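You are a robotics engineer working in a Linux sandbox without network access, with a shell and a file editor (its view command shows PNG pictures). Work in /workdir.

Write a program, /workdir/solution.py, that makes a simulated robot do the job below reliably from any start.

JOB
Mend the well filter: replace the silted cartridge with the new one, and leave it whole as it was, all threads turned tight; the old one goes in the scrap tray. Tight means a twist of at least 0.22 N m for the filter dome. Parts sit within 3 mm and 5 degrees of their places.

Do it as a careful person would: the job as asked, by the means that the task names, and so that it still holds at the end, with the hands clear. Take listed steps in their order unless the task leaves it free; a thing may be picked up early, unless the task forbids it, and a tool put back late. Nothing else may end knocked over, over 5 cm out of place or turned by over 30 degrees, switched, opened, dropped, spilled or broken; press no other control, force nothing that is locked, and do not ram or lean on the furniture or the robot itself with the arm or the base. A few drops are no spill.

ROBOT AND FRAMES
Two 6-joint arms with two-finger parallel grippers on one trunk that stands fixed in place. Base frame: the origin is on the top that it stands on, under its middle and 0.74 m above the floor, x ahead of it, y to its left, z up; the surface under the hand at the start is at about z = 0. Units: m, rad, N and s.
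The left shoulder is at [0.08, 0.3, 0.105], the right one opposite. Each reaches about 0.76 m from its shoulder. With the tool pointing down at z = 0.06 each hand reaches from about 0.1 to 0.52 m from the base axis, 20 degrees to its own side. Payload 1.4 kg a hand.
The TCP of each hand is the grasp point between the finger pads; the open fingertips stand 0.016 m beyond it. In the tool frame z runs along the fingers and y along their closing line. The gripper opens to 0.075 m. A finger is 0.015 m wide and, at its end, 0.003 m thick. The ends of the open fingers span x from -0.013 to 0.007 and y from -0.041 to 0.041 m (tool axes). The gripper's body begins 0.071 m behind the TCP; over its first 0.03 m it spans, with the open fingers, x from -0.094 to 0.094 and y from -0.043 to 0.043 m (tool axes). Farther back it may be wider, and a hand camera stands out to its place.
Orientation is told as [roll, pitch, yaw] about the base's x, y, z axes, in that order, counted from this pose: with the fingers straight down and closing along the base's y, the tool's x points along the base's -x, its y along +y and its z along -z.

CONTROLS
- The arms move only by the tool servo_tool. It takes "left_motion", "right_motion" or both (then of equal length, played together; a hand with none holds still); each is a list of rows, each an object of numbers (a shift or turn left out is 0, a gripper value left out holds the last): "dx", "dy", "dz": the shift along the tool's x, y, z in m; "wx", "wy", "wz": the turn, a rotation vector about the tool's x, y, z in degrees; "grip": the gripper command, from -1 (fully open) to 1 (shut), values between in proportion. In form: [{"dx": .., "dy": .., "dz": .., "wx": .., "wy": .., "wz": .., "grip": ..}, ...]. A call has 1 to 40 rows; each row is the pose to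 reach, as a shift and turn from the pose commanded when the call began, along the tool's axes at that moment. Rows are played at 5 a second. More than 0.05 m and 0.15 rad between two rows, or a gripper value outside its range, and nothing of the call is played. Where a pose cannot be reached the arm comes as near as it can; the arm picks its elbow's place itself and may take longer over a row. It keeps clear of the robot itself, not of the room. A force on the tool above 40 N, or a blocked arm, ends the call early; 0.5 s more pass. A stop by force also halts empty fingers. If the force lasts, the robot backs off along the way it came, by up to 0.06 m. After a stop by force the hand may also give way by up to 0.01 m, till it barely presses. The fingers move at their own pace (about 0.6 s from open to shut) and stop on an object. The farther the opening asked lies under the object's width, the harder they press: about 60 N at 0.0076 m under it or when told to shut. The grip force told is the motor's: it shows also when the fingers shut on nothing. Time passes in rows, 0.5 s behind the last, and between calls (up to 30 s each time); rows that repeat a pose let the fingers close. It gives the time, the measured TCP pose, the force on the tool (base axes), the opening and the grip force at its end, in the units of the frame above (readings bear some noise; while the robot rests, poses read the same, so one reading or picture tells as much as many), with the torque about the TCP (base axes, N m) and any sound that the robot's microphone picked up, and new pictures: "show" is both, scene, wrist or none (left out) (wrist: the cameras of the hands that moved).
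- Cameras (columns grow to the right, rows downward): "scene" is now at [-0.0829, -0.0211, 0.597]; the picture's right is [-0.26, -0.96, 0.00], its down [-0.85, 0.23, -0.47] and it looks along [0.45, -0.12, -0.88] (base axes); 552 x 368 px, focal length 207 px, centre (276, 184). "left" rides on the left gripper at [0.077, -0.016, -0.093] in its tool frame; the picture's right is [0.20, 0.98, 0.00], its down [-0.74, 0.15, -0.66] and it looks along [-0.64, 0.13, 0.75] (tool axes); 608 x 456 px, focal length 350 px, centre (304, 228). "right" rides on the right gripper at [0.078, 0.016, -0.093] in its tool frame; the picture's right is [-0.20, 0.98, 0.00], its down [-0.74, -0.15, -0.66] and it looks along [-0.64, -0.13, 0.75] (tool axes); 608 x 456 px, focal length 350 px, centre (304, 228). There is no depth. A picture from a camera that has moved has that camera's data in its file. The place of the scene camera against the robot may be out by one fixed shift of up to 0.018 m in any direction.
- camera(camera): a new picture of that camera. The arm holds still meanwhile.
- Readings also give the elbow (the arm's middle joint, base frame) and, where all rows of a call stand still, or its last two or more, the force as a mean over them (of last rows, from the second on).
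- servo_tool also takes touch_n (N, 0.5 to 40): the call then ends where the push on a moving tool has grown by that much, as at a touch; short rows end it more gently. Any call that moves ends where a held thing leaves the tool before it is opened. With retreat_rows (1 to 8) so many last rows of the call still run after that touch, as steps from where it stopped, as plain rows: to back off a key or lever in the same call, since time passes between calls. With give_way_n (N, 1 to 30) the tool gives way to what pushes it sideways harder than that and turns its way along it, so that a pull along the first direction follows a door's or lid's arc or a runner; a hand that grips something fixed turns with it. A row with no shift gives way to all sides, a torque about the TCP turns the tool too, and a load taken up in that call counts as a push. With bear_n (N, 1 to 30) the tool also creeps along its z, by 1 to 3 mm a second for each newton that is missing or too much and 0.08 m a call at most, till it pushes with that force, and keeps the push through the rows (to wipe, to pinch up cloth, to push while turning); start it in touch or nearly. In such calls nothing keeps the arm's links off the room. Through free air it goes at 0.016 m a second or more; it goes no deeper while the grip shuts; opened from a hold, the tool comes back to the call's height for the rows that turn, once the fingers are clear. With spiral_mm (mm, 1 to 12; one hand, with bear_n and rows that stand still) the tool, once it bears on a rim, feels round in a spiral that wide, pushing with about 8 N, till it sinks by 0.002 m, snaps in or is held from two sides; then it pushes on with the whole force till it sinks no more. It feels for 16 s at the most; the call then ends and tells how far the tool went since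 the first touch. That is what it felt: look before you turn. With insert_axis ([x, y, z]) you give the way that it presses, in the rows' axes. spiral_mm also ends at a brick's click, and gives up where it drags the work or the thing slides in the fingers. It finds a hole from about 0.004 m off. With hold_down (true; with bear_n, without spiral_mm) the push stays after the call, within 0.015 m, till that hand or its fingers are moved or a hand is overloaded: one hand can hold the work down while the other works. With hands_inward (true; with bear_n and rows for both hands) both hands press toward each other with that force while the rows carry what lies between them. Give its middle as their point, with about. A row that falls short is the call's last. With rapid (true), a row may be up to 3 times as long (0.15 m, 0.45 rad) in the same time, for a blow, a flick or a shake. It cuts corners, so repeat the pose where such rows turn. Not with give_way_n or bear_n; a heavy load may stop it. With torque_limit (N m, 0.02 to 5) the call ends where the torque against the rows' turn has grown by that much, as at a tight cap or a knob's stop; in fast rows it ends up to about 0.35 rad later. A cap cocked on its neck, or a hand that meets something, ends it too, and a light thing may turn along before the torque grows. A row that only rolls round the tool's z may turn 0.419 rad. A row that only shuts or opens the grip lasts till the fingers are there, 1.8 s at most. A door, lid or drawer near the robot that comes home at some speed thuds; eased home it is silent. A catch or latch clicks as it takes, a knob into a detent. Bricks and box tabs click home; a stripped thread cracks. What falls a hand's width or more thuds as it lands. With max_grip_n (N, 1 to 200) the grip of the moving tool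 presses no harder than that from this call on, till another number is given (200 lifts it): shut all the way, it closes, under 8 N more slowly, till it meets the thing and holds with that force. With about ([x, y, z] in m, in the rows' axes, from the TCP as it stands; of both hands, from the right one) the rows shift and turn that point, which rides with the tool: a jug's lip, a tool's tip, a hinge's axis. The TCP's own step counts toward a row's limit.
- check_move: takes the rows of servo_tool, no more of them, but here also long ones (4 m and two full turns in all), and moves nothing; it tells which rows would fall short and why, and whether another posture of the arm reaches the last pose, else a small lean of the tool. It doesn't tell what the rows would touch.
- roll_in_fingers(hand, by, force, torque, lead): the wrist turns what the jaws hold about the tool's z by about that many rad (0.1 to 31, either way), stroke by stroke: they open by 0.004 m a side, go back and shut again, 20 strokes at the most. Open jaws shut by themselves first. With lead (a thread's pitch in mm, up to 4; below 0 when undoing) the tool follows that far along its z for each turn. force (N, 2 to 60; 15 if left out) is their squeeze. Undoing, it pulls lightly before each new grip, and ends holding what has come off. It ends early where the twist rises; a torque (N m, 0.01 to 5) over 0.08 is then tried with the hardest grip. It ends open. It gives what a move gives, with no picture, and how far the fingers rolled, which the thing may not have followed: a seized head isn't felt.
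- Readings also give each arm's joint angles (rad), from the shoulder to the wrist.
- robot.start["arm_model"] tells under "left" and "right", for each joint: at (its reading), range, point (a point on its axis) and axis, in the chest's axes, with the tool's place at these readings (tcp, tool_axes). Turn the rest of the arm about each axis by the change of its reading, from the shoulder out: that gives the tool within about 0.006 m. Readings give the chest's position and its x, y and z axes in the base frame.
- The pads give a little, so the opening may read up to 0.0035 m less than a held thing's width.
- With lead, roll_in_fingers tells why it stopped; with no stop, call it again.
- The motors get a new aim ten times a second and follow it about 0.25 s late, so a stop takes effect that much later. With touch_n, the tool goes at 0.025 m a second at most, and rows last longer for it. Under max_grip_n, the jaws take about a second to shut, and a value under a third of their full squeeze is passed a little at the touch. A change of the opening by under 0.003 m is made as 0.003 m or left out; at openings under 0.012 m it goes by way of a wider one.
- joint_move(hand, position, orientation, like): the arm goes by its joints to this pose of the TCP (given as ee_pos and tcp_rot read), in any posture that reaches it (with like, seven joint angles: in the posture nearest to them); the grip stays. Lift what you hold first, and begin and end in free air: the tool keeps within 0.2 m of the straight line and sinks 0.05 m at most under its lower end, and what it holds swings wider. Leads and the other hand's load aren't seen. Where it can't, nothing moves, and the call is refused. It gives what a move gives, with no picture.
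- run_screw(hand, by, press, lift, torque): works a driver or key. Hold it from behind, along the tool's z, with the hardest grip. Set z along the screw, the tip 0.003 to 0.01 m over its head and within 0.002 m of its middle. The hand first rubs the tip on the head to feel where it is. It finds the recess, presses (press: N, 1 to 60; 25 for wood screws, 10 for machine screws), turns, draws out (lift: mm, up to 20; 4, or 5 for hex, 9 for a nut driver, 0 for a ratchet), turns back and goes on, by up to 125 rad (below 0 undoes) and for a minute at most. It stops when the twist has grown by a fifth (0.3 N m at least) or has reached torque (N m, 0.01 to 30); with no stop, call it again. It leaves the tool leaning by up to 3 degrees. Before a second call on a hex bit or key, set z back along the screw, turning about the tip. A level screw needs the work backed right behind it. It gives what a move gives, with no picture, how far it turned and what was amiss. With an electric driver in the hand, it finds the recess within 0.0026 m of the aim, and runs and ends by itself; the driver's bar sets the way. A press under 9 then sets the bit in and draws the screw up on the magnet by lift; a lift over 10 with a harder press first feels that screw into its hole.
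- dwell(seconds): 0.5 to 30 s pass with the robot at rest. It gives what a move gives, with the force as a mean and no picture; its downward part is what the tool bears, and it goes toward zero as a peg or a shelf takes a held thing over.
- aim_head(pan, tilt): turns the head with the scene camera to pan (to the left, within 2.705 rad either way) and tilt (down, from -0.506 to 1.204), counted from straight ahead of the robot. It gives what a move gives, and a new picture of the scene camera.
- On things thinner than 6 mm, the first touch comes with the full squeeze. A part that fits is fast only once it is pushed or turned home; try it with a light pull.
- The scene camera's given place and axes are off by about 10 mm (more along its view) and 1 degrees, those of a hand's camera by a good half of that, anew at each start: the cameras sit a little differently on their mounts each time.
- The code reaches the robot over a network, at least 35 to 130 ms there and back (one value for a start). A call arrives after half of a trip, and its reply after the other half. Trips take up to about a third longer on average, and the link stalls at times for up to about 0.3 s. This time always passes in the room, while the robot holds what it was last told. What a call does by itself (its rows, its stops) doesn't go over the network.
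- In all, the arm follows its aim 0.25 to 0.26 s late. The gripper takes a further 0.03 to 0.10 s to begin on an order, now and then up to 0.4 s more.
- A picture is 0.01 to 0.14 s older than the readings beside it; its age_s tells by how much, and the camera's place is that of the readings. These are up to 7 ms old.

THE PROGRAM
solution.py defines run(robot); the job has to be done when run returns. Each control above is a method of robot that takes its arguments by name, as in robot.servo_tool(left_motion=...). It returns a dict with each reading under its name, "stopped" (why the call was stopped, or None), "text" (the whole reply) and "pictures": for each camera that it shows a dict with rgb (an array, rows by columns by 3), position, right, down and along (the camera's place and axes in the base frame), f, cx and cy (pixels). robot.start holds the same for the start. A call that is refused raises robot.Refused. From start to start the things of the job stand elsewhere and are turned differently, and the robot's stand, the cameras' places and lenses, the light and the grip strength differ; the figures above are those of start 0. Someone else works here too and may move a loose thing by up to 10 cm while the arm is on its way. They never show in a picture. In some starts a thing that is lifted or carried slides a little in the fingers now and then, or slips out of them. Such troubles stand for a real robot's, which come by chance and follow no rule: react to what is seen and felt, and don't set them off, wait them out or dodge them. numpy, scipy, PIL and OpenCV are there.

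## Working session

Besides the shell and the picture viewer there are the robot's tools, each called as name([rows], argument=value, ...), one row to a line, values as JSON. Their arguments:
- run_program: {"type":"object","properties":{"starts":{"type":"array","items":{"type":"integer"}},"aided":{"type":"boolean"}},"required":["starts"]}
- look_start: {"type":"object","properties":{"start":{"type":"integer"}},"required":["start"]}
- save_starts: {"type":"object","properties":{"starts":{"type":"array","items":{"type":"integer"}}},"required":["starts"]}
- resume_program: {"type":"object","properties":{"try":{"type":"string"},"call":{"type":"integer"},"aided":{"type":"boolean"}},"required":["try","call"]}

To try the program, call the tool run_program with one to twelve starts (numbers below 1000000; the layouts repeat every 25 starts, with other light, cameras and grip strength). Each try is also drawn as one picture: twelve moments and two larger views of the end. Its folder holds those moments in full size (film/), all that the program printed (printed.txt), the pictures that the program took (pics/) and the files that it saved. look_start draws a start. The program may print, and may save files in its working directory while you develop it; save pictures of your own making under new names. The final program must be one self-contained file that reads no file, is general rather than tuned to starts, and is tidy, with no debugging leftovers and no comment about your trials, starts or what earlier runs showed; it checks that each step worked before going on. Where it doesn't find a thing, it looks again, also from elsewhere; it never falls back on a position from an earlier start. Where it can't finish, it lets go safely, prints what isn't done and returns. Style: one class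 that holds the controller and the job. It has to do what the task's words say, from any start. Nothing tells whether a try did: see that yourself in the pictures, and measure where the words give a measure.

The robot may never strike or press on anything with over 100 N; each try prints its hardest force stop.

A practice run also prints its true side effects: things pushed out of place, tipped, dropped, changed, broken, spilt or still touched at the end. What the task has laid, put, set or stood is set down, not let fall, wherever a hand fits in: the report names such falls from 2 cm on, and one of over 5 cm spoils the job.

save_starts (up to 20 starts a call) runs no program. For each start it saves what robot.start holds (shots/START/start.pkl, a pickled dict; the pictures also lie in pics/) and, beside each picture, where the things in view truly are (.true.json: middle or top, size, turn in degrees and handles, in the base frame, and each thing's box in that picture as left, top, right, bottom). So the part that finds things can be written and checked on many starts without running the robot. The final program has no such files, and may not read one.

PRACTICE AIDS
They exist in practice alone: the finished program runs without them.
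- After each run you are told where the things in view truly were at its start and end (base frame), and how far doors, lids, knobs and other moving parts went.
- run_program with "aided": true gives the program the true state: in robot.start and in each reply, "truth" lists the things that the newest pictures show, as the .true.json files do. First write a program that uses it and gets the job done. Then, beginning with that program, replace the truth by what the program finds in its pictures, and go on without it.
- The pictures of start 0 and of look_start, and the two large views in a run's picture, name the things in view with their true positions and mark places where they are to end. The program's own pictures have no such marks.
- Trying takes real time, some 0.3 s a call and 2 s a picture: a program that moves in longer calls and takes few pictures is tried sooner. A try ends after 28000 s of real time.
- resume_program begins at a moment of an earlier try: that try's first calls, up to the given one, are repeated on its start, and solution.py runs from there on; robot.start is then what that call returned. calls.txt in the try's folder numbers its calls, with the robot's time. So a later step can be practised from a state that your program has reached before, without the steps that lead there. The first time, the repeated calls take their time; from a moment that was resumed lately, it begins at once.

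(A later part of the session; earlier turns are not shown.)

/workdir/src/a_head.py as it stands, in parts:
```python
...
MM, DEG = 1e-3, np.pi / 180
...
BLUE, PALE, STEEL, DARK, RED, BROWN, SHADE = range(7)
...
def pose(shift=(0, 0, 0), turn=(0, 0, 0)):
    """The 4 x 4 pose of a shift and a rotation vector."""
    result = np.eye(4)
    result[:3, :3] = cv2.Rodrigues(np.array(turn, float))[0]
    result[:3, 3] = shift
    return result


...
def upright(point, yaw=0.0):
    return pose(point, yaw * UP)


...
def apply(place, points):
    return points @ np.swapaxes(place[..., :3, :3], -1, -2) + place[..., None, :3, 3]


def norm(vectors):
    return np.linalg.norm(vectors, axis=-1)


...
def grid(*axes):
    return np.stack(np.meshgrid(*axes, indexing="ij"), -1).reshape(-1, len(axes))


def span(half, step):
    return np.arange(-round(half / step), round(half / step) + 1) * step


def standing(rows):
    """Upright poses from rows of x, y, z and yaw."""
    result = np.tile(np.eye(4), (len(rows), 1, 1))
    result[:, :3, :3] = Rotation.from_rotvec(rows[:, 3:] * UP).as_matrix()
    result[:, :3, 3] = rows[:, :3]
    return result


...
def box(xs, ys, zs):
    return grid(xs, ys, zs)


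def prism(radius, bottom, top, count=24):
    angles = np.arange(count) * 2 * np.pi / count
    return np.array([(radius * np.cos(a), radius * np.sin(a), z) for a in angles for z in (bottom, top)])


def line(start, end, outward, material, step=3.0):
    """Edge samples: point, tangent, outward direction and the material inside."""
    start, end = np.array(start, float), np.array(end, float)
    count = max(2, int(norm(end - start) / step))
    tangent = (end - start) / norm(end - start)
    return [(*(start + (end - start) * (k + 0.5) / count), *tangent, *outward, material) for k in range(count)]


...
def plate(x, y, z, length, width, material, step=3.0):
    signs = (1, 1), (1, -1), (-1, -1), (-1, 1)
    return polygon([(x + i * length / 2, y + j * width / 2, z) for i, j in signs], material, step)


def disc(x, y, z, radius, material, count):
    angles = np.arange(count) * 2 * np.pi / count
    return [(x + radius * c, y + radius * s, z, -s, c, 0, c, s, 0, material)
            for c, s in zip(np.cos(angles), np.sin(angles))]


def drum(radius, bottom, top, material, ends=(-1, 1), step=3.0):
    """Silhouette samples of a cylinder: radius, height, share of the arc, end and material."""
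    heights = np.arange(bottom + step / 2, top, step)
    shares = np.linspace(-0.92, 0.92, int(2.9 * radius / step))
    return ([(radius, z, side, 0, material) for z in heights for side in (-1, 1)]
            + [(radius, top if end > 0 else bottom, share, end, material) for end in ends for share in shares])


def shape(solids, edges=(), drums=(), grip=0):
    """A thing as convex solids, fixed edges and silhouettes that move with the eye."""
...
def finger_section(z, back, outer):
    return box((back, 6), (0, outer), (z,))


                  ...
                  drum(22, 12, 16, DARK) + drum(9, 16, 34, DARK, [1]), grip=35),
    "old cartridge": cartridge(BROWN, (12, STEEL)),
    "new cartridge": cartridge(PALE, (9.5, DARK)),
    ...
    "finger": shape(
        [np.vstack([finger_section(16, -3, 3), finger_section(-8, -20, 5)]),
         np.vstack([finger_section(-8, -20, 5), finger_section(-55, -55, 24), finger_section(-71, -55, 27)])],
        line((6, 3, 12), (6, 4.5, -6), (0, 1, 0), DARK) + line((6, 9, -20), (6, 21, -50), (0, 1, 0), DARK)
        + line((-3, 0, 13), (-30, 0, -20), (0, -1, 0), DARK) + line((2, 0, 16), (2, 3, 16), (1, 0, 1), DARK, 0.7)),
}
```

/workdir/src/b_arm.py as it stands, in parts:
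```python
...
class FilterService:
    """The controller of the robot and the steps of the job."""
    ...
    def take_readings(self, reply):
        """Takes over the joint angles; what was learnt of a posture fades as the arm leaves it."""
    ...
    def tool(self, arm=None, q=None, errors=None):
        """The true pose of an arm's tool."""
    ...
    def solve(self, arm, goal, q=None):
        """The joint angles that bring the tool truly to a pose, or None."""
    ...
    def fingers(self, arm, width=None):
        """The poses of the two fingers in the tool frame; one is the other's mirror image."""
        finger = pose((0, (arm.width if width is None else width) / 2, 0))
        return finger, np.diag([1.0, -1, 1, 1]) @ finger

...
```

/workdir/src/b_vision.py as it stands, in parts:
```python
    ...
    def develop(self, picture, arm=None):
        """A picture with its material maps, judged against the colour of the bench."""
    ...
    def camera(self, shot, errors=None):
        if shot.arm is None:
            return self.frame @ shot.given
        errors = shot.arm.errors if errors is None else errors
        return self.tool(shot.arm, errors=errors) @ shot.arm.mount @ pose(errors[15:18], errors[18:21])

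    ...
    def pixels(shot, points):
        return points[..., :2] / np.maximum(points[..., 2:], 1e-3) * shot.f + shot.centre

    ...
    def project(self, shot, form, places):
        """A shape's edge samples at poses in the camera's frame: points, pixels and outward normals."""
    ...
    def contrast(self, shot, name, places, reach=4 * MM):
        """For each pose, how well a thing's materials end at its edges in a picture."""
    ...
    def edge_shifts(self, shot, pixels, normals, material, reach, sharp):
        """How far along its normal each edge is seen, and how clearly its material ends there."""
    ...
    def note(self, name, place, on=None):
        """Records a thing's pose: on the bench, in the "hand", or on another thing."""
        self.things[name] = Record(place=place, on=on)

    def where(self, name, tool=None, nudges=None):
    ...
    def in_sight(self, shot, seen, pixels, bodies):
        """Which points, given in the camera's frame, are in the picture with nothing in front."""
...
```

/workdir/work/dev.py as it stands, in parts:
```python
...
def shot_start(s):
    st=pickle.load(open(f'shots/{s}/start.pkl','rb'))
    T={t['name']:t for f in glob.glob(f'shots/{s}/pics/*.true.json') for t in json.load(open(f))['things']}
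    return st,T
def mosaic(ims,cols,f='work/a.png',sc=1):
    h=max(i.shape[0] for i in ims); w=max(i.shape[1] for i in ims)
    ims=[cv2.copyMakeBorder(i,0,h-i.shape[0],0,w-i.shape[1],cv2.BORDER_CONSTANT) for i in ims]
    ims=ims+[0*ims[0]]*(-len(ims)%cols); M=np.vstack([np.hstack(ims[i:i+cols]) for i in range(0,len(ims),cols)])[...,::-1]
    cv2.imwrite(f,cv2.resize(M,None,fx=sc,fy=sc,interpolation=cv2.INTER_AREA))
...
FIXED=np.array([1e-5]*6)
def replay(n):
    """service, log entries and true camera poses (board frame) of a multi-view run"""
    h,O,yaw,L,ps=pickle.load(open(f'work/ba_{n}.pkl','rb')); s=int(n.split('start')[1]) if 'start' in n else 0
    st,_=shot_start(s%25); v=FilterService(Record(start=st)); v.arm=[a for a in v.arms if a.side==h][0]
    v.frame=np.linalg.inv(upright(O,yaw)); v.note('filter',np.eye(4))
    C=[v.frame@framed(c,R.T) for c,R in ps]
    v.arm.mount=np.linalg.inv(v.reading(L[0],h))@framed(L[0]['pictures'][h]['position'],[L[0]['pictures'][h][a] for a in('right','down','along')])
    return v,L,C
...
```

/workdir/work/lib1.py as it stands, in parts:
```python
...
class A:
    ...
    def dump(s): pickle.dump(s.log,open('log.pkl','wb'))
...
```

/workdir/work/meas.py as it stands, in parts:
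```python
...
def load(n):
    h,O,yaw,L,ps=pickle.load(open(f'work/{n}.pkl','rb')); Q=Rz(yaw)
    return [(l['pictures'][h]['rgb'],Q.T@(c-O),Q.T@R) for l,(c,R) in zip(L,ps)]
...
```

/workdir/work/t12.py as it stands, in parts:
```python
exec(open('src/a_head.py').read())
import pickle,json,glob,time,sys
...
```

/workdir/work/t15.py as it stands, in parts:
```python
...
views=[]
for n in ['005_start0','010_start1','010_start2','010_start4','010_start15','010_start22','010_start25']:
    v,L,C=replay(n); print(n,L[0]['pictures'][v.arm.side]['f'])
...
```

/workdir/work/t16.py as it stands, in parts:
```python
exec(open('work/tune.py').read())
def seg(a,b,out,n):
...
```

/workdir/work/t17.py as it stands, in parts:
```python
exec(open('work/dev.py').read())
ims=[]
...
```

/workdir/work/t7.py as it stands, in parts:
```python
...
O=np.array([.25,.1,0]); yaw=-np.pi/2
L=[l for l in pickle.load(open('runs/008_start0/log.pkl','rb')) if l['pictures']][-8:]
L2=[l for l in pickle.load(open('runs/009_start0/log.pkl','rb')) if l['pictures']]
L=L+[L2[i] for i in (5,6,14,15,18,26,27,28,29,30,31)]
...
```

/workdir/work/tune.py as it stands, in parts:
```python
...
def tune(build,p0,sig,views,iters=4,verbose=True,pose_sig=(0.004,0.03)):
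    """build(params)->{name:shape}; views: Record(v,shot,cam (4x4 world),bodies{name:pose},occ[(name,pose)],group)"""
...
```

View /workdir/work/a.png

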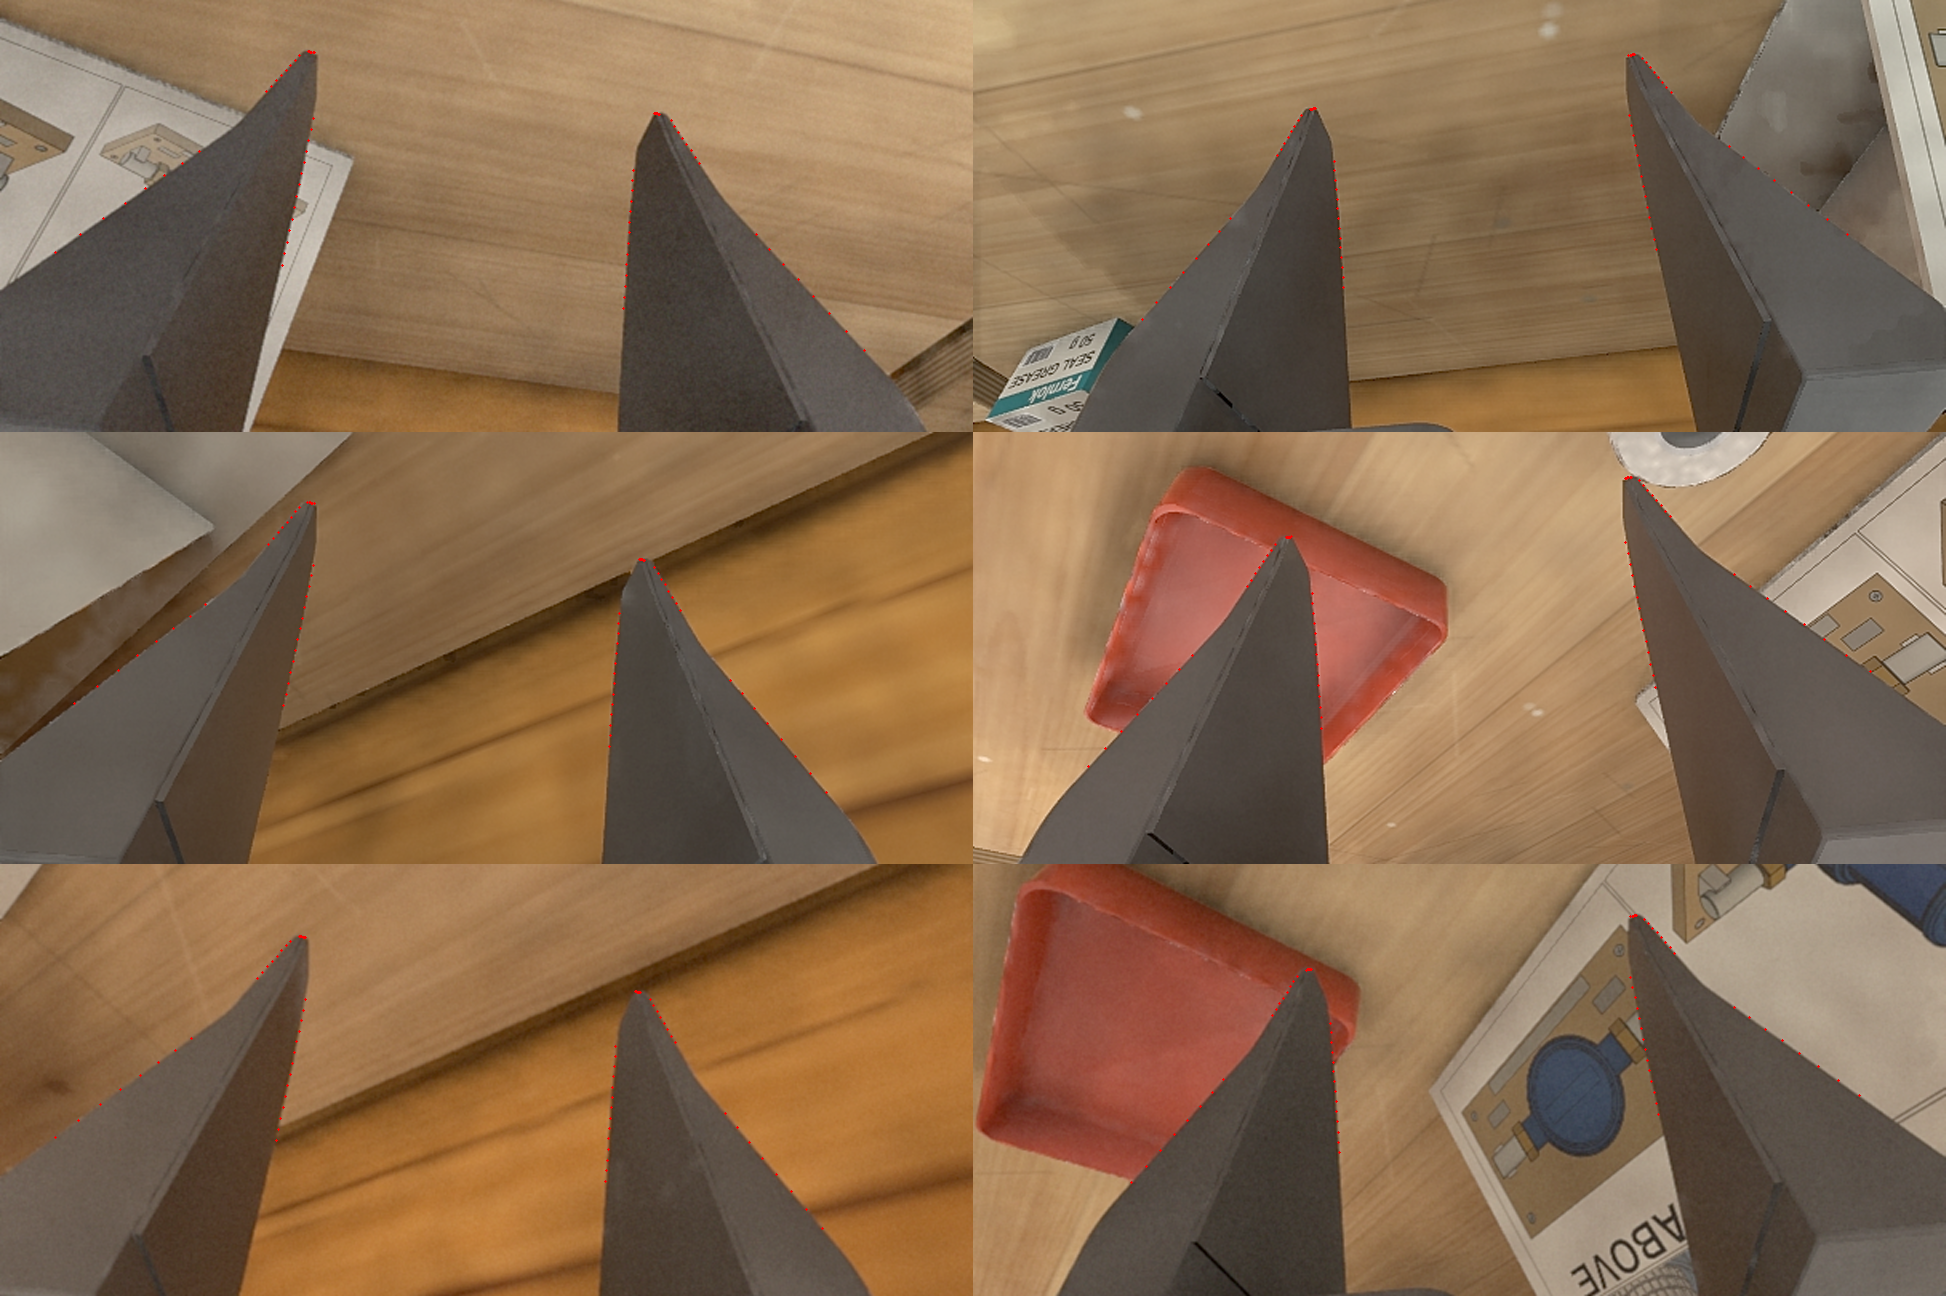

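```bash
cd /workdir; python - <<'E'
s=open('src/a_head.py').read()
s=s.replace('''        line((6, 3, 12), (6, 4.5, -6), (0, 1, 0), DARK) + line((6, 9, -20), (6, 21, -50), (0, 1, 0), DARK)
        + line((-3, 0, 13), (-30, 0, -20), (0, -1, 0), DARK) + line((2, 0, 16), (2, 3, 16), (1, 0, 1), DARK, 0.7)),''','''        line((7.3, 2.5, 12), (7.35, 5.3, -4), (0, 1, 0), DARK, 2) + line((7.75, 9.3, -20), (8, 19.5, -45), (0, 1, 0), DARK)
        + line((-6.7, -0.5, 11), (-29.2, 0.3, -15), (0, -1, 0), DARK)
        + line((5.4, 0.7, 16), (5.4, 2.3, 16), (1, 0, 1), DARK, 0.25)),''')
s=s.replace("return box((back, 6), (0, outer), (z,))","return box((back, 7), (0, outer), (z,))")
s=s.replace('''        [np.vstack([finger_section(16, -3, 3), finger_section(-8, -20, 5)]),
         np.vstack([finger_section(-8, -20, 5), finger_section(-55, -55, 24), finger_section(-71, -55, 27)])],''','''        [np.vstack([finger_section(15, -3, 2), finger_section(-10, -25, 6)]),
         np.vstack([finger_section(-10, -25, 6), finger_section(-55, -55, 23), finger_section(-71, -55, 27)])],''')
open('src/a_head.py','w').write(s)
E
cat > work/t18.py <<'E'
exec(open('work/dev.py').read())
rng=np.random.default_rng(0)
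for n in ['005_start0','010_start1','010_start2','010_start4','010_start15','010_start22','010_start25']:
    v,L,C=replay(n); a=v.arm; v.note('dome',upright([0,0,0.053]))
    v.frame=upright(np.r_[rng.normal(size=2)*0.012,0],rng.normal()*0.03)@v.frame
    out=[]; t0=time.time()
    for i,(l,c) in enumerate(list(zip(L,C))[:13]):
        v.take_readings(l); shot=v.develop(l['pictures'][a.side],a)
        if i==0:
            print(n,'fingers',v.fit(shot,{'finger':FIXED}),v.clarity,a.errors[15:21]*[1e3,1e3,1e3,57,57,57])
            sh=np.c_[grid(span(0.07,0.004),span(0.07,0.004),[0],[0])]; P=standing(sh)
            sc=v.contrast(shot,'filter',P,6*MM)+v.contrast(shot,'dome',P@v.where('dome'),6*MM); k=sc.argmax(); print(sh[k],sc[k]); a.errors[9:12]-=sh[k,:3]
        before=v.camera(shot)
        ok=v.fit(shot,{'filter':FIXED,'dome':FIXED,'finger':FIXED})
        p=lambda A,B: norm(apply(A,np.array([[0,0,0.12]]))-apply(B,np.array([[0,0,0.12]])))[0]*1e3
        out.append(f"{int(ok)} {v.clarity['filter']:.2f}/{v.clarity['dome']:.2f} {p(before,v.camera(shot)):.1f}>{p(v.camera(shot),c):.1f}")
    print(' | '.join(out)); print(a.errors[:21]*np.r_[[57]*9,[1e3]*3,[57]*3,[1e3]*3,[57]*3],time.time()-t0)
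E
python work/t18.py
```

```text
005_start0 fingers True {'finger': np.float64(0.9437089807846967)} [-0.42   0.744  7.674  0.532  0.119 -0.026]
[-0.008  0.004  0.     0.   ] 1.226069788778982
1 0.72/0.52 6.6>1.5 | 1 0.72/0.57 0.6>1.9 | 1 0.72/0.44 1.8>1.6 | 1 0.70/0.60 0.7>0.8 | 1 0.61/0.63 1.2>1.2 | 1 0.55/0.55 1.6>1.7 | 1 0.66/0.74 0.7>1.0 | 1 0.77/0.56 1.1>0.9 | 1 0.75/0.55 1.1>1.4 | 1 0.75/0.55 1.0>1.6 | 1 0.79/0.55 1.2>1.1 | 1 0.77/0.49 0.3>1.3 | 1 0.73/0.52 0.8>1.4
[-0.026 -0.024  0.362 -0.991 -0.969 -0.279 -0.039 -0.091  0.315 -2.543  0.153 -0.85   0.709  0.297 -1.102 -0.753  0.797  7.797  0.576  0.253 -0.068] 1.301586627960205
010_start1 fingers True {'finger': np.float64(0.8619889652027803)} [ 1.507  1.66   6.014 -0.085 -0.1    0.009]
[ 0.    -0.012  0.     0.   ] 1.1610360117198673
1 0.75/0.67 7.7>1.1 | 1 0.82/0.69 1.1>1.5 | 1 0.82/0.65 1.4>1.0 | 1 0.75/0.70 0.4>1.3 | 1 0.66/0.64 0.7>1.3 | 1 0.76/0.70 0.8>1.7 | 1 0.77/0.62 0.6>1.4 | 1 0.80/0.65 1.3>0.8 | 1 0.78/0.63 0.2>1.5 | 1 0.73/0.67 0.6>1.2 | 1 0.81/0.60 0.4>1.7 | 1 0.64/0.56 0.7>1.3 | 1 0.76/0.60 0.8>1.0
[ 0.042 -1.112 -0.074 -1.305  0.776 -0.337 -0.642 -0.185 -0.178 -6.969  4.364 -2.312  0.164 -0.38  -0.483  1.945  1.579  6.111 -0.124 -0.278  0.08 ] 1.2306063175201416
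010_start2 fingers True {'finger': np.float64(0.8534230063943302)} [-1.478  1.739 -0.976  0.136  0.017 -0.482]
[0.02  0.004 0.    0.   ] 0.7210392847676836
1 0.71/0.50 9.4>2.9 | 0 0.30/0.68 0.0>3.3 | 1 0.76/0.62 0.9>2.2 | 1 0.67/0.70 1.8>1.9 | 1 0.65/0.68 0.7>1.6 | 1 0.69/0.69 0.4>3.0 | 1 0.70/0.58 0.7>2.0 | 1 0.74/0.43 1.0>1.6 | 1 0.78/0.55 0.6>1.7 | 1 0.71/0.47 1.0>1.3 | 1 0.75/0.53 0.4>1.2 | 1 0.66/0.47 0.9>2.6 | 1 0.70/0.52 0.2>2.2
[  0.173  -0.626  -0.334  -0.288  -0.4    -1.051  -1.406   0.286   0.145 -16.536 -14.703  -3.813   0.056  -0.296   0.86   -2.174   1.748  -1.057   0.119   0.277  -0.616] 1.2227468490600586
010_start4 fingers True {'finger': np.float64(0.6475797541001264)} [-1.915  2.88   6.116  0.055 -0.064 -0.165]
[-0.012 -0.028  0.     0.   ] 0.6493417931110751
1 0.68/0.39 19.1>2.1 | 1 0.84/0.55 0.9>1.7 | 1 0.53/0.34 0.8>1.0 | 1 0.60/0.48 2.1>1.4 | 1 0.61/0.39 1.5>1.1 | 1 0.80/0.50 0.7>1.3 | 1 0.59/0.47 0.8>1.6 | 1 0.65/0.38 0.6>1.4 | 1 0.68/0.52 0.9>2.4 | 1 0.65/0.53 0.6>1.8 | 1 0.52/0.44 0.3>3.1 | 1 0.57/0.29 0.2>1.4 | 1 0.67/0.37 0.5>1.6
[ 0.139 -0.616  0.3    2.556 -0.723 -0.763 -1.919  0.45  -0.003 22.603  0.687 -4.575 -0.02  -0.455  0.064 -2.096  2.801  6.248  0.028  0.006 -0.219] 1.220188856124878
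010_start15 fingers True {'finger': np.float64(0.8154445535996381)} [-6.947 -2.86  -1.409  0.326  0.191  0.082]
[-0.02  -0.012  0.     0.   ] 1.2920408752849668
1 0.58/0.55 12.6>5.2 | 1 0.62/0.71 1.0>5.4 | 1 0.62/0.45 1.6>6.3 | 1 0.57/0.52 1.6>6.9 | 1 0.58/0.57 1.7>7.0 | 1 0.63/0.56 0.4>5.4 | 1 0.60/0.55 0.6>4.5 | 1 0.63/0.53 1.3>4.1 | 1 0.57/0.68 0.7>3.7 | 1 0.61/0.72 0.8>4.0 | 1 0.57/0.70 0.4>4.5 | 1 0.56/0.48 1.1>4.2 | 1 0.55/0.50 0.8>4.7
[-0.697 -1.508  0.247 -2.959 -1.089 -0.127 -0.496 -0.272 -0.127 35.418 -0.885 -1.539  0.391  0.058  1.891 -8.034 -2.715 -1.148  0.387  0.63  -0.054] 1.2192261219024658
010_start22 fingers True {'finger': np.float64(0.7411024991203757)} [-1.031 -0.071  8.908  0.557 -0.057 -0.487]
[-0.012 -0.004  0.     0.   ] 1.108785871705118
1 0.76/0.69 2.5>1.3 | 1 0.96/0.72 0.8>1.3 | 1 0.71/0.72 1.1>1.0 | 1 0.64/0.53 0.5>0.5 | 1 0.63/0.48 1.6>0.5 | 1 0.74/0.69 0.2>1.0 | 1 0.75/0.66 0.3>1.3 | 1 0.81/0.69 1.1>1.2 | 1 0.80/0.61 0.3>1.6 | 1 0.80/0.63 0.1>1.4 | 1 0.66/0.64 0.7>1.6 | 1 0.79/0.57 0.6>1.4 | 1 0.77/0.64 0.8>1.3
[-0.111 -0.279 -0.04  -0.622  0.164 -2.602 -0.345 -0.085 -0.509 11.357  3.089 -3.135  0.474  0.22   0.065 -1.49  -0.011  9.008  0.604  0.136 -0.56 ] 1.220144271850586
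010_start25 fingers True {'finger': np.float64(0.8748437096090877)} [-1.495 -3.023  2.181 -0.216  0.026  0.26 ]
[-0.004  0.016  0.     0.   ] 1.28117361867668
1 0.65/0.59 5.1>1.1 | 1 0.73/0.68 1.2>0.8 | 1 0.70/0.63 0.8>0.5 | 1 0.59/0.46 0.5>0.5 | 1 0.60/0.46 1.8>0.3 | 1 0.66/0.64 0.6>1.0 | 1 0.69/0.54 0.6>1.1 | 1 0.75/0.59 1.5>1.1 | 1 0.77/0.61 0.9>0.6 | 1 0.74/0.57 0.3>1.0 | 1 0.65/0.57 0.3>1.0 | 1 0.68/0.56 1.6>1.6 | 1 0.64/0.54 0.6>1.1
[ -0.558  -0.723   0.637  -0.82   -0.794  -0.811  -0.323   0.083  -0.473  -2.246 -15.517  -1.905   0.436   0.145   0.2    -1.541  -3.349   2.309  -0.378   0.041   0.236] 1.2228896617889404
```

```bash
cd /workdir; ls runs/008_start0 runs/009_start0 runs/011_start0/pics runs/012_start0/pics; cat runs/009_start0/pics/149_left.json; python - <<'E'
import pickle
for r in ['008','009']:
    L=pickle.load(open(f'runs/{r}_start0/log.pkl','rb'))
    for l in L:
        if l['pictures'].get('left'): print(r,l['n'],l['left_ee_pos'],l['left_grip_width'],[(t['name'][:6],t['centre'],t.get('tilt')) for t in l['truth'] if t['name'][:4] in('wire','silt','new ') or 'bung' in t['name']])
E
```

```text
runs/008_start0:
calls.txt
film
film.png
log.pkl
pics
printed.txt
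solution.py

runs/009_start0:
calls.txt
film
film.png
log.pkl
pics
printed.txt
solution.py

runs/011_start0/pics:
096_left.json
096_left.png
096_scene.json
096_scene.png
097_left.json
097_left.png

runs/012_start0/pics:
161_left.json
161_left.png
162_left.json
162_left.png
{"position": [0.171, 0.1616, 0.2357], "right": [0.5704, 0.8202, -0.0425], "down": [0.6028, -0.383, 0.7001], "along": [0.558, -0.425, -0.7128], "f": 349.8, "cx": 304.0, "cy": 228.0, "age_s": 0.043}008 4 [0.2482, 0.1013, 0.1614] 0.0374 [('new ca', [0.073, -0.091, 0.035], 0), ('wire s', [0.25, 0.1, 0.071], 0), ('sealin', [0.25, 0.1, 0.106], 0), ('silted', [0.25, 0.1, 0.063], 0)]
008 5 [0.2498, 0.1014, 0.1618] 0.0125 [('new ca', [0.073, -0.091, 0.035], 0), ('wire s', [0.25, 0.1, 0.071], 0), ('sealin', [0.25, 0.1, 0.106], 0), ('silted', [0.25, 0.1, 0.063], 0)]
008 6 [0.2513, 0.0999, 0.1799] 0.0125 [('new ca', [0.073, -0.091, 0.035], 0), ('wire s', [0.25, 0.099, 0.071], 0), ('sealin', [0.25, 0.099, 0.106], 0)]
008 7 [0.2511, 0.0998, 0.1996] 0.0125 [('new ca', [0.073, -0.091, 0.035], 0), ('wire s', [0.25, 0.099, 0.071], 0), ('sealin', [0.25, 0.099, 0.106], 0)]
008 8 [0.2515, 0.1001, 0.2192] 0.0125 [('new ca', [0.073, -0.091, 0.035], 0), ('wire s', [0.25, 0.099, 0.071], 0), ('sealin', [0.25, 0.099, 0.106], 0)]
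008 9 [0.2525, 0.0992, 0.2393] 0.0125 [('new ca', [0.073, -0.091, 0.035], 0), ('wire s', [0.25, 0.099, 0.071], 0), ('sealin', [0.25, 0.099, 0.106], 0)]
008 10 [0.3307, 0.2802, 0.2414] 0.0125 [('new ca', [0.073, -0.091, 0.035], 0), ('wire s', [0.25, 0.099, 0.071], 0), ('sealin', [0.25, 0.099, 0.106], 0)]
008 11 [0.3221, 0.2821, 0.1138] 0.0125 [('new ca', [0.073, -0.091, 0.035], 0), ('wire s', [0.25, 0.099, 0.071], 0), ('sealin', [0.25, 0.099, 0.106], 0)]
008 12 [0.3254, 0.2815, 0.0967] 0.0125 [('new ca', [0.073, -0.091, 0.035], 0), ('wire s', [0.25, 0.099, 0.071], 0), ('sealin', [0.25, 0.099, 0.106], 0)]
008 14 [0.3116, 0.2813, 0.1677] 0.0751 [('new ca', [0.073, -0.091, 0.035], 0), ('wire s', [0.25, 0.099, 0.071], 0), ('sealin', [0.25, 0.099, 0.106], 0)]
008 15 [0.199, 0.2398, 0.1688] 0.0751 [('new ca', [0.073, -0.091, 0.035], 0), ('wire s', [0.25, 0.099, 0.071], 0), ('sealin', [0.25, 0.099, 0.106], 0), ('silted', [0.25, 0.1, 0.063], 0)]
008 16 [0.1977, 0.1529, 0.1679] 0.0751 [('new ca', [0.073, -0.091, 0.035], 0), ('wire s', [0.25, 0.099, 0.071], 0), ('sealin', [0.25, 0.099, 0.106], 0), ('silted', [0.25, 0.1, 0.063], 0)]
008 17 [0.2274, 0.1207, 0.1664] 0.0751 [('new ca', [0.073, -0.091, 0.035], 0), ('wire s', [0.25, 0.099, 0.071], 0), ('sealin', [0.25, 0.099, 0.106], 0), ('silted', [0.25, 0.1, 0.063], 0)]
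008 18 [0.1838, 0.1663, 0.1192] 0.0751 [('new ca', [0.073, -0.091, 0.035], 0), ('wire s', [0.25, 0.099, 0.071], 0), ('sealin', [0.25, 0.099, 0.106], 0), ('silted', [0.25, 0.1, 0.063], 0)]
008 19 [0.2565, 0.1577, 0.1559] 0.0751 [('new ca', [0.073, -0.091, 0.035], 0), ('wire s', [0.25, 0.099, 0.071], 0), ('sealin', [0.25, 0.099, 0.106], 0), ('silted', [0.25, 0.1, 0.063], 0)]
008 20 [0.2623, 0.1267, 0.1573] 0.0751 [('new ca', [0.073, -0.091, 0.035], 0), ('wire s', [0.25, 0.099, 0.071], 0), ('sealin', [0.25, 0.099, 0.106], 0), ('silted', [0.25, 0.1, 0.063], 0)]
008 21 [0.1906, 0.1229, 0.1587] 0.0751 [('new ca', [0.073, -0.091, 0.035], 0), ('wire s', [0.25, 0.099, 0.071], 0), ('sealin', [0.25, 0.099, 0.106], 0), ('silted', [0.25, 0.1, 0.063], 0)]
008 22 [0.2003, 0.0837, 0.1581] 0.0751 [('new ca', [0.073, -0.091, 0.035], 0), ('wire s', [0.25, 0.099, 0.071], 0), ('sealin', [0.25, 0.099, 0.106], 0), ('silted', [0.25, 0.1, 0.063], 0)]
008 23 [0.2474, 0.0998, 0.1579] 0.0751 [('new ca', [0.073, -0.091, 0.035], 0), ('wire s', [0.25, 0.099, 0.071], 0), ('sealin', [0.25, 0.099, 0.106], 0)]
009 4 [0.2504, 0.1026, 0.1248] 0.0371 [('new ca', [0.073, -0.091, 0.035], 0), ('wire s', [0.25, 0.099, 0.07], 0), ('sealin', [0.25, 0.099, 0.106], 0), ('silted', [0.25, 0.1, 0.063], 0)]
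009 5 [0.2513, 0.1021, 0.1247] 0.0168 [('new ca', [0.073, -0.091, 0.035], 0), ('wire s', [0.25, 0.099, 0.07], 0), ('sealin', [0.25, 0.099, 0.106], 0), ('silted', [0.25, 0.099, 0.063], 0)]
009 10 [0.2437, 0.2097, 0.162] 0.0168 [('new ca', [0.073, -0.091, 0.035], 0), ('wire s', [0.251, 0.098, 0.071], 0), ('sealin', [0.244, 0.207, 0.144], 0), ('silted', [0.25, 0.099, 0.063], 0)]
009 13 [0.2245, 0.219, 0.051] 0.0168 [('new ca', [0.073, -0.091, 0.035], 0), ('wire s', [0.251, 0.098, 0.071], 0), ('sealin', [0.228, 0.215, 0.033], 39), ('silted', [0.25, 0.099, 0.063], 0)]
009 14 [0.2233, 0.2198, 0.0516] 0.0377 [('new ca', [0.073, -0.091, 0.035], 0), ('wire s', [0.251, 0.098, 0.071], 0), ('sealin', [0.227, 0.215, 0.032], 43), ('silted', [0.25, 0.099, 0.063], 0)]
009 15 [0.2015, 0.2322, 0.0766] 0.0748 [('new ca', [0.073, -0.091, 0.035], 0), ('wire s', [0.251, 0.098, 0.071], 0), ('sealin', [0.203, 0.237, 0.017], 131), ('silted', [0.25, 0.099, 0.063], 0)]
009 17 [0.2346, 0.1092, 0.1462] 0.0748 [('new ca', [0.073, -0.091, 0.035], 0), ('wire s', [0.251, 0.098, 0.071], 0), ('silted', [0.25, 0.099, 0.063], 0)]
009 20 [0.2444, 0.104, 0.0889] 0.0748 [('new ca', [0.073, -0.091, 0.035], 0), ('wire s', [0.251, 0.098, 0.071], 0), ('silted', [0.25, 0.099, 0.063], 0)]
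009 21 [0.2453, 0.1047, 0.0887] 0.0548 [('new ca', [0.073, -0.091, 0.035], 0), ('wire s', [0.249, 0.098, 0.071], 0), ('silted', [0.25, 0.099, 0.063], 0)]
009 22 [0.2464, 0.1049, 0.0937] 0.0548 [('new ca', [0.073, -0.091, 0.035], 0), ('wire s', [0.25, 0.098, 0.076], 0), ('silted', [0.25, 0.099, 0.063], 0)]
009 23 [0.2496, 0.1029, 0.1237] 0.0548 [('new ca', [0.073, -0.091, 0.035], 0), ('wire s', [0.253, 0.095, 0.106], 0), ('silted', [0.251, 0.097, 0.065], 6)]
009 24 [0.2555, 0.0979, 0.1678] 0.0548 [('new ca', [0.073, -0.091, 0.035], 0), ('wire s', [0.258, 0.089, 0.15], 1), ('silted', [0.25, 0.1, 0.063], 0)]
009 25 [0.3473, 0.1643, 0.1584] 0.0548 [('new ca', [0.073, -0.091, 0.035], 0), ('wire s', [0.353, 0.16, 0.141], 5)]
009 28 [0.3555, 0.1608, 0.0462] 0.0548 [('new ca', [0.073, -0.091, 0.035], 0), ('wire s', [0.361, 0.157, 0.031], 0)]
009 29 [0.3581, 0.1603, 0.0474] 0.0748 [('new ca', [0.073, -0.091, 0.035], 0), ('wire s', [0.362, 0.157, 0.031], 0)]
009 31 [0.3178, 0.1767, 0.132] 0.0748 [('new ca', [0.073, -0.091, 0.035], 0), ('wire s', [0.362, 0.157, 0.031], 0), ('silted', [0.25, 0.1, 0.063], 0)]
009 32 [0.2383, 0.11, 0.1469] 0.0748 [('new ca', [0.073, -0.091, 0.035], 0), ('wire s', [0.362, 0.157, 0.031], 0), ('silted', [0.25, 0.1, 0.063], 0)]
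009 35 [0.2444, 0.1011, 0.0861] 0.0748 [('new ca', [0.073, -0.091, 0.035], 0), ('wire s', [0.362, 0.157, 0.031], 0), ('silted', [0.25, 0.1, 0.063], 0)]
009 36 [0.2467, 0.1039, 0.0851] 0.0461 [('new ca', [0.073, -0.091, 0.035], 0), ('wire s', [0.362, 0.157, 0.031], 0), ('silted', [0.249, 0.099, 0.063], 1)]
009 37 [0.2465, 0.1035, 0.0872] 0.0461 [('new ca', [0.073, -0.091, 0.035], 0), ('wire s', [0.362, 0.157, 0.031], 0), ('silted', [0.25, 0.099, 0.065], 1)]
009 38 [0.2471, 0.1036, 0.0913] 0.0461 [('new ca', [0.073, -0.091, 0.035], 0), ('wire s', [0.362, 0.157, 0.031], 0), ('silted', [0.25, 0.099, 0.069], 1)]
009 39 [0.2478, 0.1039, 0.0946] 0.0461 [('new ca', [0.073, -0.091, 0.035], 0), ('wire s', [0.362, 0.157, 0.031], 0), ('silted', [0.25, 0.099, 0.073], 1)]
009 40 [0.2503, 0.0991, 0.1161] 0.0461 [('new ca', [0.073, -0.091, 0.035], 0), ('wire s', [0.362, 0.157, 0.031], 0), ('silted', [0.253, 0.093, 0.094], 1)]
009 41 [0.2552, 0.0961, 0.1556] 0.0461 [('new ca', [0.073, -0.091, 0.035], 0), ('wire s', [0.362, 0.157, 0.031], 0), ('silted', [0.256, 0.089, 0.134], 1)]
009 42 [0.3197, 0.0132, 0.1415] 0.0461 [('new ca', [0.073, -0.091, 0.035], 0), ('wire s', [0.362, 0.157, 0.031], 0), ('silted', [0.322, 0.008, 0.119], 5)]
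009 45 [0.2974, 0.0367, 0.0721] 0.0461 [('new ca', [0.073, -0.091, 0.035], 0), ('wire s', [0.362, 0.157, 0.031], 0), ('silted', [0.299, 0.032, 0.05], 2)]
009 48 [0.2611, 0.0712, 0.1492] 0.0751 [('new ca', [0.073, -0.091, 0.035], 0), ('wire s', [0.362, 0.157, 0.031], 0), ('silted', [0.297, 0.032, 0.05], 0)]
009 49 [0.2464, 0.0915, 0.1525] 0.0751 [('new ca', [0.073, -0.091, 0.035], 0), ('wire s', [0.362, 0.157, 0.031], 0), ('silted', [0.297, 0.032, 0.05], 0)]
009 50 [0.2236, 0.1255, 0.1109] 0.0751 [('new ca', [0.073, -0.091, 0.035], 0), ('wire s', [0.362, 0.157, 0.031], 0), ('silted', [0.297, 0.032, 0.05], 0)]
009 51 [0.1979, 0.1536, 0.1207] 0.0751 [('new ca', [0.073, -0.091, 0.035], 0), ('wire s', [0.362, 0.157, 0.031], 0), ('silted', [0.297, 0.032, 0.05], 0)]
009 52 [0.262, 0.1399, 0.1201] 0.0751 [('new ca', [0.073, -0.091, 0.035], 0), ('wire s', [0.362, 0.157, 0.031], 0), ('silted', [0.297, 0.032, 0.05], 0)]
009 53 [0.2073, 0.1051, 0.1192] 0.0751 [('new ca', [0.073, -0.091, 0.035], 0), ('wire s', [0.362, 0.157, 0.031], 0), ('sealin', [0.19, 0.256, 0.017], 130), ('silted', [0.297, 0.032, 0.05], 0)]
```

```bash
cd /workdir; cat > work/t19.py <<'E'
exec(open('work/tune.py').read())
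v,L,C=replay('005_start0'); a=v.arm; v.note('dome',upright([0,0,0.053]))
for i,l in enumerate(L[:13]):
    v.take_readings(l); shot=v.develop(l['pictures'][a.side],a)
    if i==0: v.fit(shot,{'finger':FIXED})
    v.fit(shot,{'filter':FIXED,'dome':FIXED})
del v.things['dome']
L8={l['n']:l for l in pickle.load(open('runs/008_start0/log.pkl','rb'))}; L9={l['n']:l for l in pickle.load(open('runs/009_start0/log.pkl','rb'))}
views=[]
def add(l,things,fitthing=None):
    v.take_readings(l); shot=v.develop(l['pictures'][a.side],a)
    v.things={}; v.note('filter',np.eye(4))
    for n,P in things: v.note(n,P)
    print(v.fit(shot,{'filter':FIXED}),v.clarity,end=' ')
    c=v.camera(shot); views.append(Record(v=v,shot=shot,cam=c,c0=c,things=things,occ=[('finger',v.tool()@f) for f in v.fingers(a)],rgb=l['pictures'][a.side]['rgb']))
for n in (16,17,18,19,20,21,22,23): add(L8[n],[('screen',upright([0.0007,0,0.040])),('bung',upright([0.0007,0,0.089]))])
for n in (31,32,35): add(L9[n],[('old cartridge',upright([0,0,0.028]))])
for n in (48,49,50,51,52,53): add(L9[n],[])
pickle.dump([{k:x for k,x in vars(w).items() if k!='v'} for w in views],open('work/v19.pkl','wb'))
ims=[]
for k in (1,3,7,9,10,13):
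    w=views[k]; view=np.linalg.inv(w.cam); B=[(n,view@P) for n,P in [('filter',np.eye(4))]+w.things+w.occ]
    m=v.pixels(w.shot,apply(view,np.array([[0,0,0.075]]))[0]); half=100; sc=3; o=m-half
    im=cv2.warpAffine(w.rgb,np.array([[sc,0,-o[0]*sc],[0,sc,-o[1]*sc]]),(2*half*sc,)*2,flags=cv2.INTER_CUBIC); im=(255*(im/255.)**0.7).astype(np.uint8)
    for n,p in B[:-2]:
        seen,px,_=[x[0] for x in v.project(w.shot,SHAPES[n],p[None])]
        for u in (px[v.in_sight(w.shot,seen,px,B)]-o)*sc: cv2.circle(im,u.round().astype(int),1,(255,0,0),-1)
    ims.append(im)
mosaic(ims,3)
E
python work/t19.py | sed 's/np.float64//g' | cut -c1-900
```

```text
True {'filter': (0.7128894203587582)} True {'filter': (0.6950982303942664)} True {'filter': (0.6684969733743107)} True {'filter': (0.6586532184784425)} True {'filter': (0.5882709170347892)} True {'filter': (0.7340212221498843)} True {'filter': (0.7457939967636235)} True {'filter': (0.6704375834404668)} False {'filter': np.float32(0.21500608)} True {'filter': (0.6543822344611673)} True {'filter': (0.626027214456592)} True {'filter': (0.6205726794982225)} True {'filter': (0.6646439631779989)} True {'filter': (0.6650156614159336)} True {'filter': (0.6841628771870076)} True {'filter': (0.6112881720354015)} True {'filter': (0.7282869806549428)} 
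```

View /workdir/work/a.png

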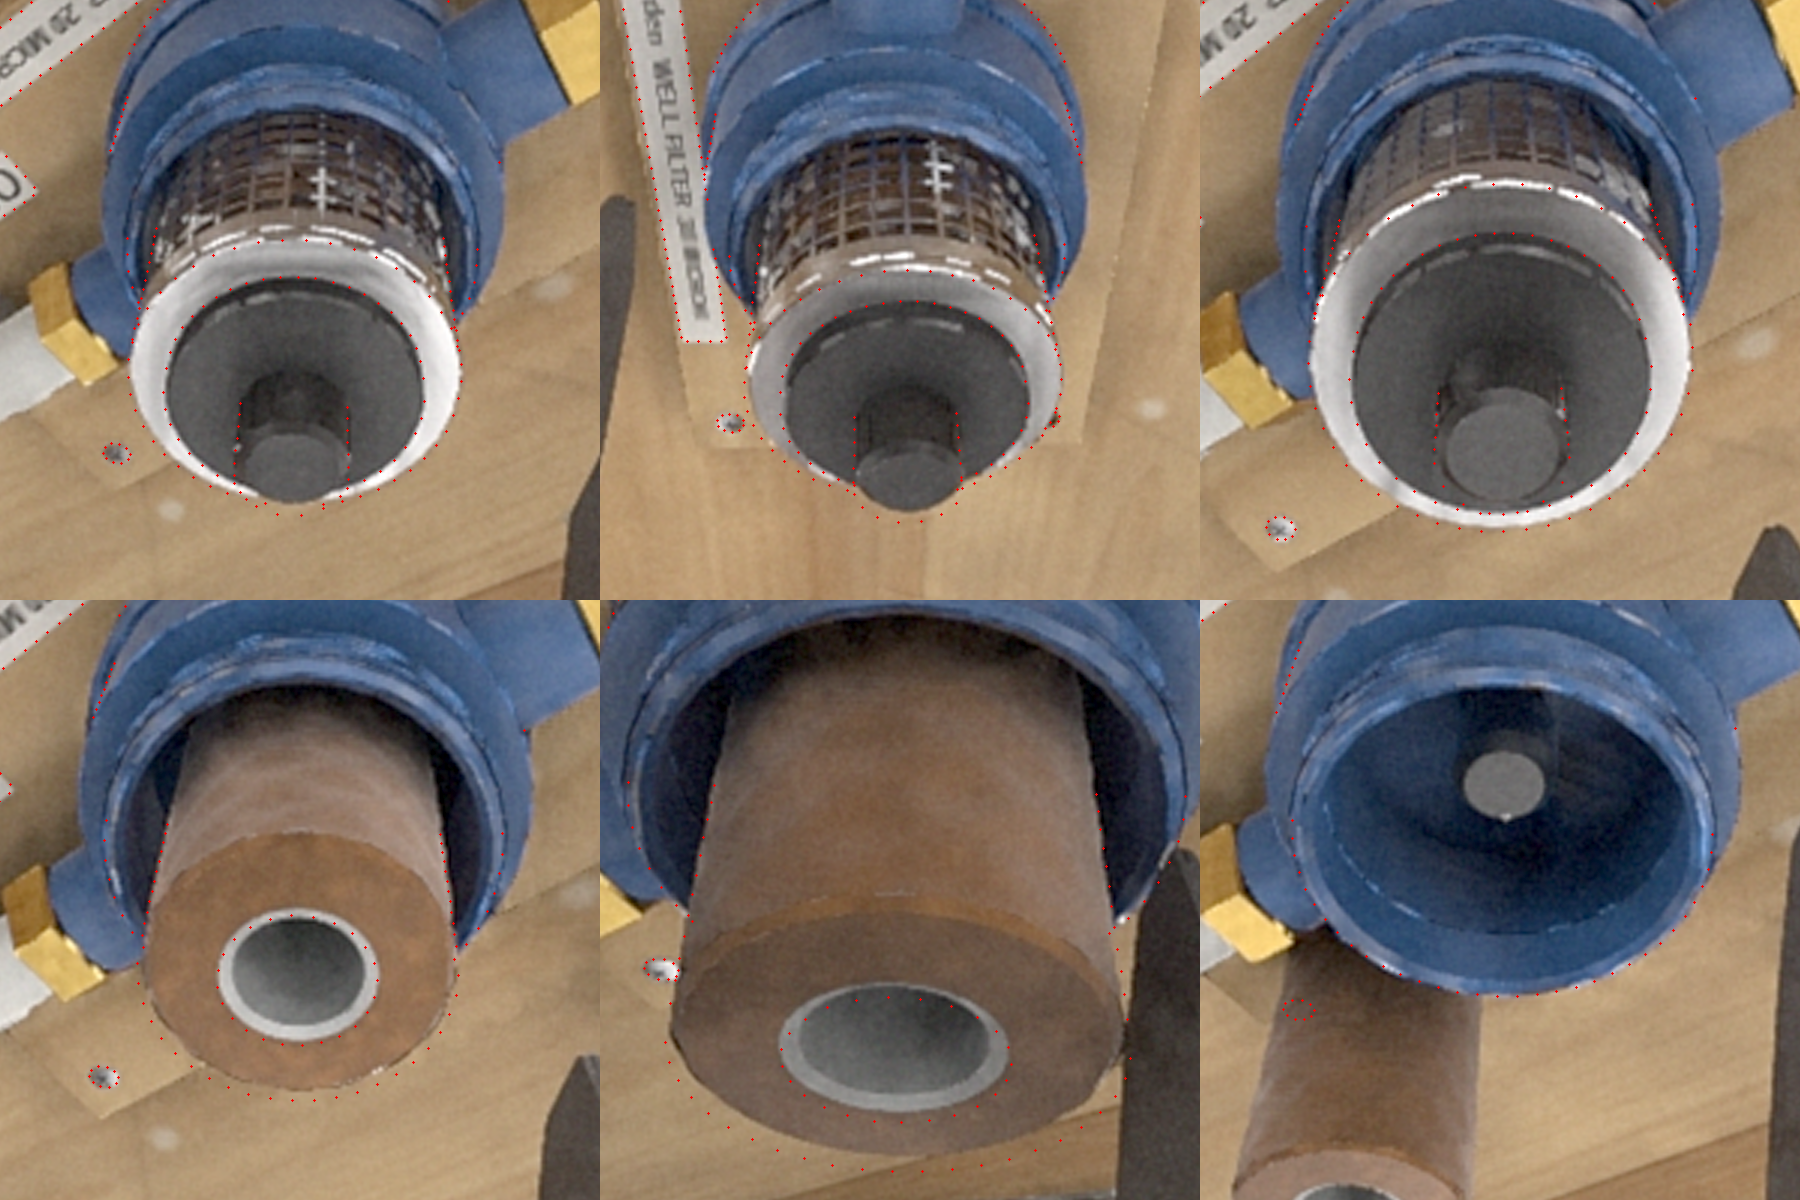

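```bash
cd /workdir; cat > work/t20.py <<'E'
exec(open('work/tune.py').read())
st,_=shot_start(0); v=FilterService(Record(start=st))
views=[Record(v=v,**w) for w in pickle.load(open('work/v19.pkl','rb'))]; del views[8]
F0=SHAPES['filter']
def sh(f,dx,dy):  return f
def ring(r,z,m,e,n): return [(r,z,s,e,m) for s in np.linspace(-.92,.92,n)]
def build(p):
    p=Record(**p)
    f=shape([box((-110, 110), (-60, 60), (0, 14)), prism(41, 14, 50), prism(34.5, 50, 63),box((-106, 106), (-12, 12), (20, 47))],
        plate(0, -52, 14, 130, 12.2, PALE) + [s for x in (-72, 72) for s in plate(x, -32, 14, 26.2, 12.2, PALE)]
        + [s for x in (-98, 98) for y in (-48, 48) for s in disc(x, y, 14, 3.9, STEEL, 10)],
        drum(43.6, 14.5, 15, BLUE, [-1]) + drum(41.15, 22, 48, BLUE, []) + ring(p.nr,p.nz,BLUE,1,32)+ring(p.hr,p.hz,BLUE,1,36))
    return {'filter':f,'screen':shape([prism(27.5,0,60.5)],disc(0,0,p.sz,p.sr,STEEL,48),drum(p.ss,25,58,STEEL,[])),
     'bung':shape([prism(21, 12, 15), prism(8, 16, 32.5)],(),ring(p.b1,p.bz1,DARK,-1,24)+ring(p.b2,p.bz2,DARK,1,24)+drum(p.kr,17,32,DARK,[])+ring(p.k2,p.kz,DARK,1,10)),
     'old cartridge':shape([prism(23,0,68)],disc(0,0,p.cz,p.cr,STEEL,24),drum(p.os,10,67,BROWN,[])+ring(p.o2,p.oz,BROWN,1,24))}
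p0=dict(nr=34.2,nz=63.5,hr=41.1,hz=51,sz=61,sr=28,ss=28,b1=22,bz1=12,b2=22,bz2=15.5,kr=8.6,k2=8.6,kz=33,cz=69.5,cr=12,os=24,o2=23.5,oz=68.8)
for w in views: w.bodies=[('filter',np.eye(4))]+w.things; w.reach=[2.5]*12
for rep in range(3):
    p0=tune(build,p0,{},views,3,verbose=rep==2)
    # refit object offsets
    for name in ('screen','bung','old cartridge'):
        A=[]
        for w in views:
            view=np.linalg.inv(w.cam); B=[(n,view@P) for n,P in w.bodies+w.occ]
            for n,P in B:
                if n!=name: continue
                seen,px,nr=[a[0] for a in v.project(w.shot,SHAPES[n],P[None])]; vis=v.in_sight(w.shot,seen,px,B)
                seen,px,nr,mat=seen[vis],px[vis],nr[vis],SHAPES[n].material[vis]
                s,ok,dr=v.edge_shifts(w.shot,px,nr,mat,np.full(len(px),2.5),True)
                gr=np.c_[nr*w.shot.f,-((px-w.shot.centre)*nr).sum(1)]/seen[:,2:]
                A.append(np.c_[gr@view[:3,:2],s][ok])
        A=np.vstack(A); W=1/(1+(A[:,2]/0.7)**2); d=np.linalg.solve(A[:,:2].T*W@A[:,:2],A[:,:2].T*W@A[:,2]); print(name,d*1e3,np.median(abs(A[:,2])).round(2),len(A))
        for w in views: w.bodies=[(n,pose(np.r_[d,0])@P if n==name else P) for n,P in w.bodies]
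E
python work/t20.py
```

```text
nr=34.15±0.08 nz=63.47±0.18 hr=40.78±0.09 hz=50.60±0.26 sz=60.07±0.16 sr=28.10±0.05 ss=27.89±0.06 b1=21.79±0.09 bz1=11.49±0.23 b2=21.80±0.11 bz2=16.07±0.21 kr=9.13±0.07 k2=8.75±0.16 kz=31.72±0.24 cz=68.95±0.24 cr=11.94±0.09 os=23.96±0.07 o2=23.71±0.17 oz=67.96±0.23
screen [-0.001 -0.028] 0.44 535
bung [-0.026  0.027] 0.24 500
old cartridge [-0.057 -0.091] 0.33 140
nr=34.13±0.08 nz=63.48±0.18 hr=40.82±0.09 hz=50.20±0.26 sz=59.88±0.16 sr=28.18±0.05 ss=27.85±0.06 b1=21.72±0.09 bz1=11.40±0.22 b2=21.79±0.10 bz2=16.12±0.20 kr=9.25±0.07 k2=8.77±0.16 kz=31.58±0.24 cz=68.75±0.22 cr=12.02±0.08 os=23.93±0.07 o2=23.66±0.16 oz=67.95±0.23
screen [-0.004 -0.017] 0.43 533
bung [-0.006  0.024] 0.17 499
old cartridge [-0.011 -0.019] 0.28 140
0 med 0.163 4561
1 med 0.166 4569
2 med 0.166 4562
nr=34.12±0.08 nz=63.50±0.18 hr=40.83±0.09 hz=50.08±0.27 sz=59.80±0.16 sr=28.21±0.05 ss=27.84±0.06 b1=21.71±0.09 bz1=11.35±0.22 b2=21.79±0.10 bz2=16.10±0.20 kr=9.26±0.07 k2=8.76±0.15 kz=31.55±0.23 cz=68.72±0.22 cr=12.03±0.08 os=23.92±0.07 o2=23.64±0.16 oz=67.97±0.23
screen [-0.005  0.004] 0.43 532
bung [-0.002  0.009] 0.17 501
old cartridge [0.004 0.007] 0.24 140
```

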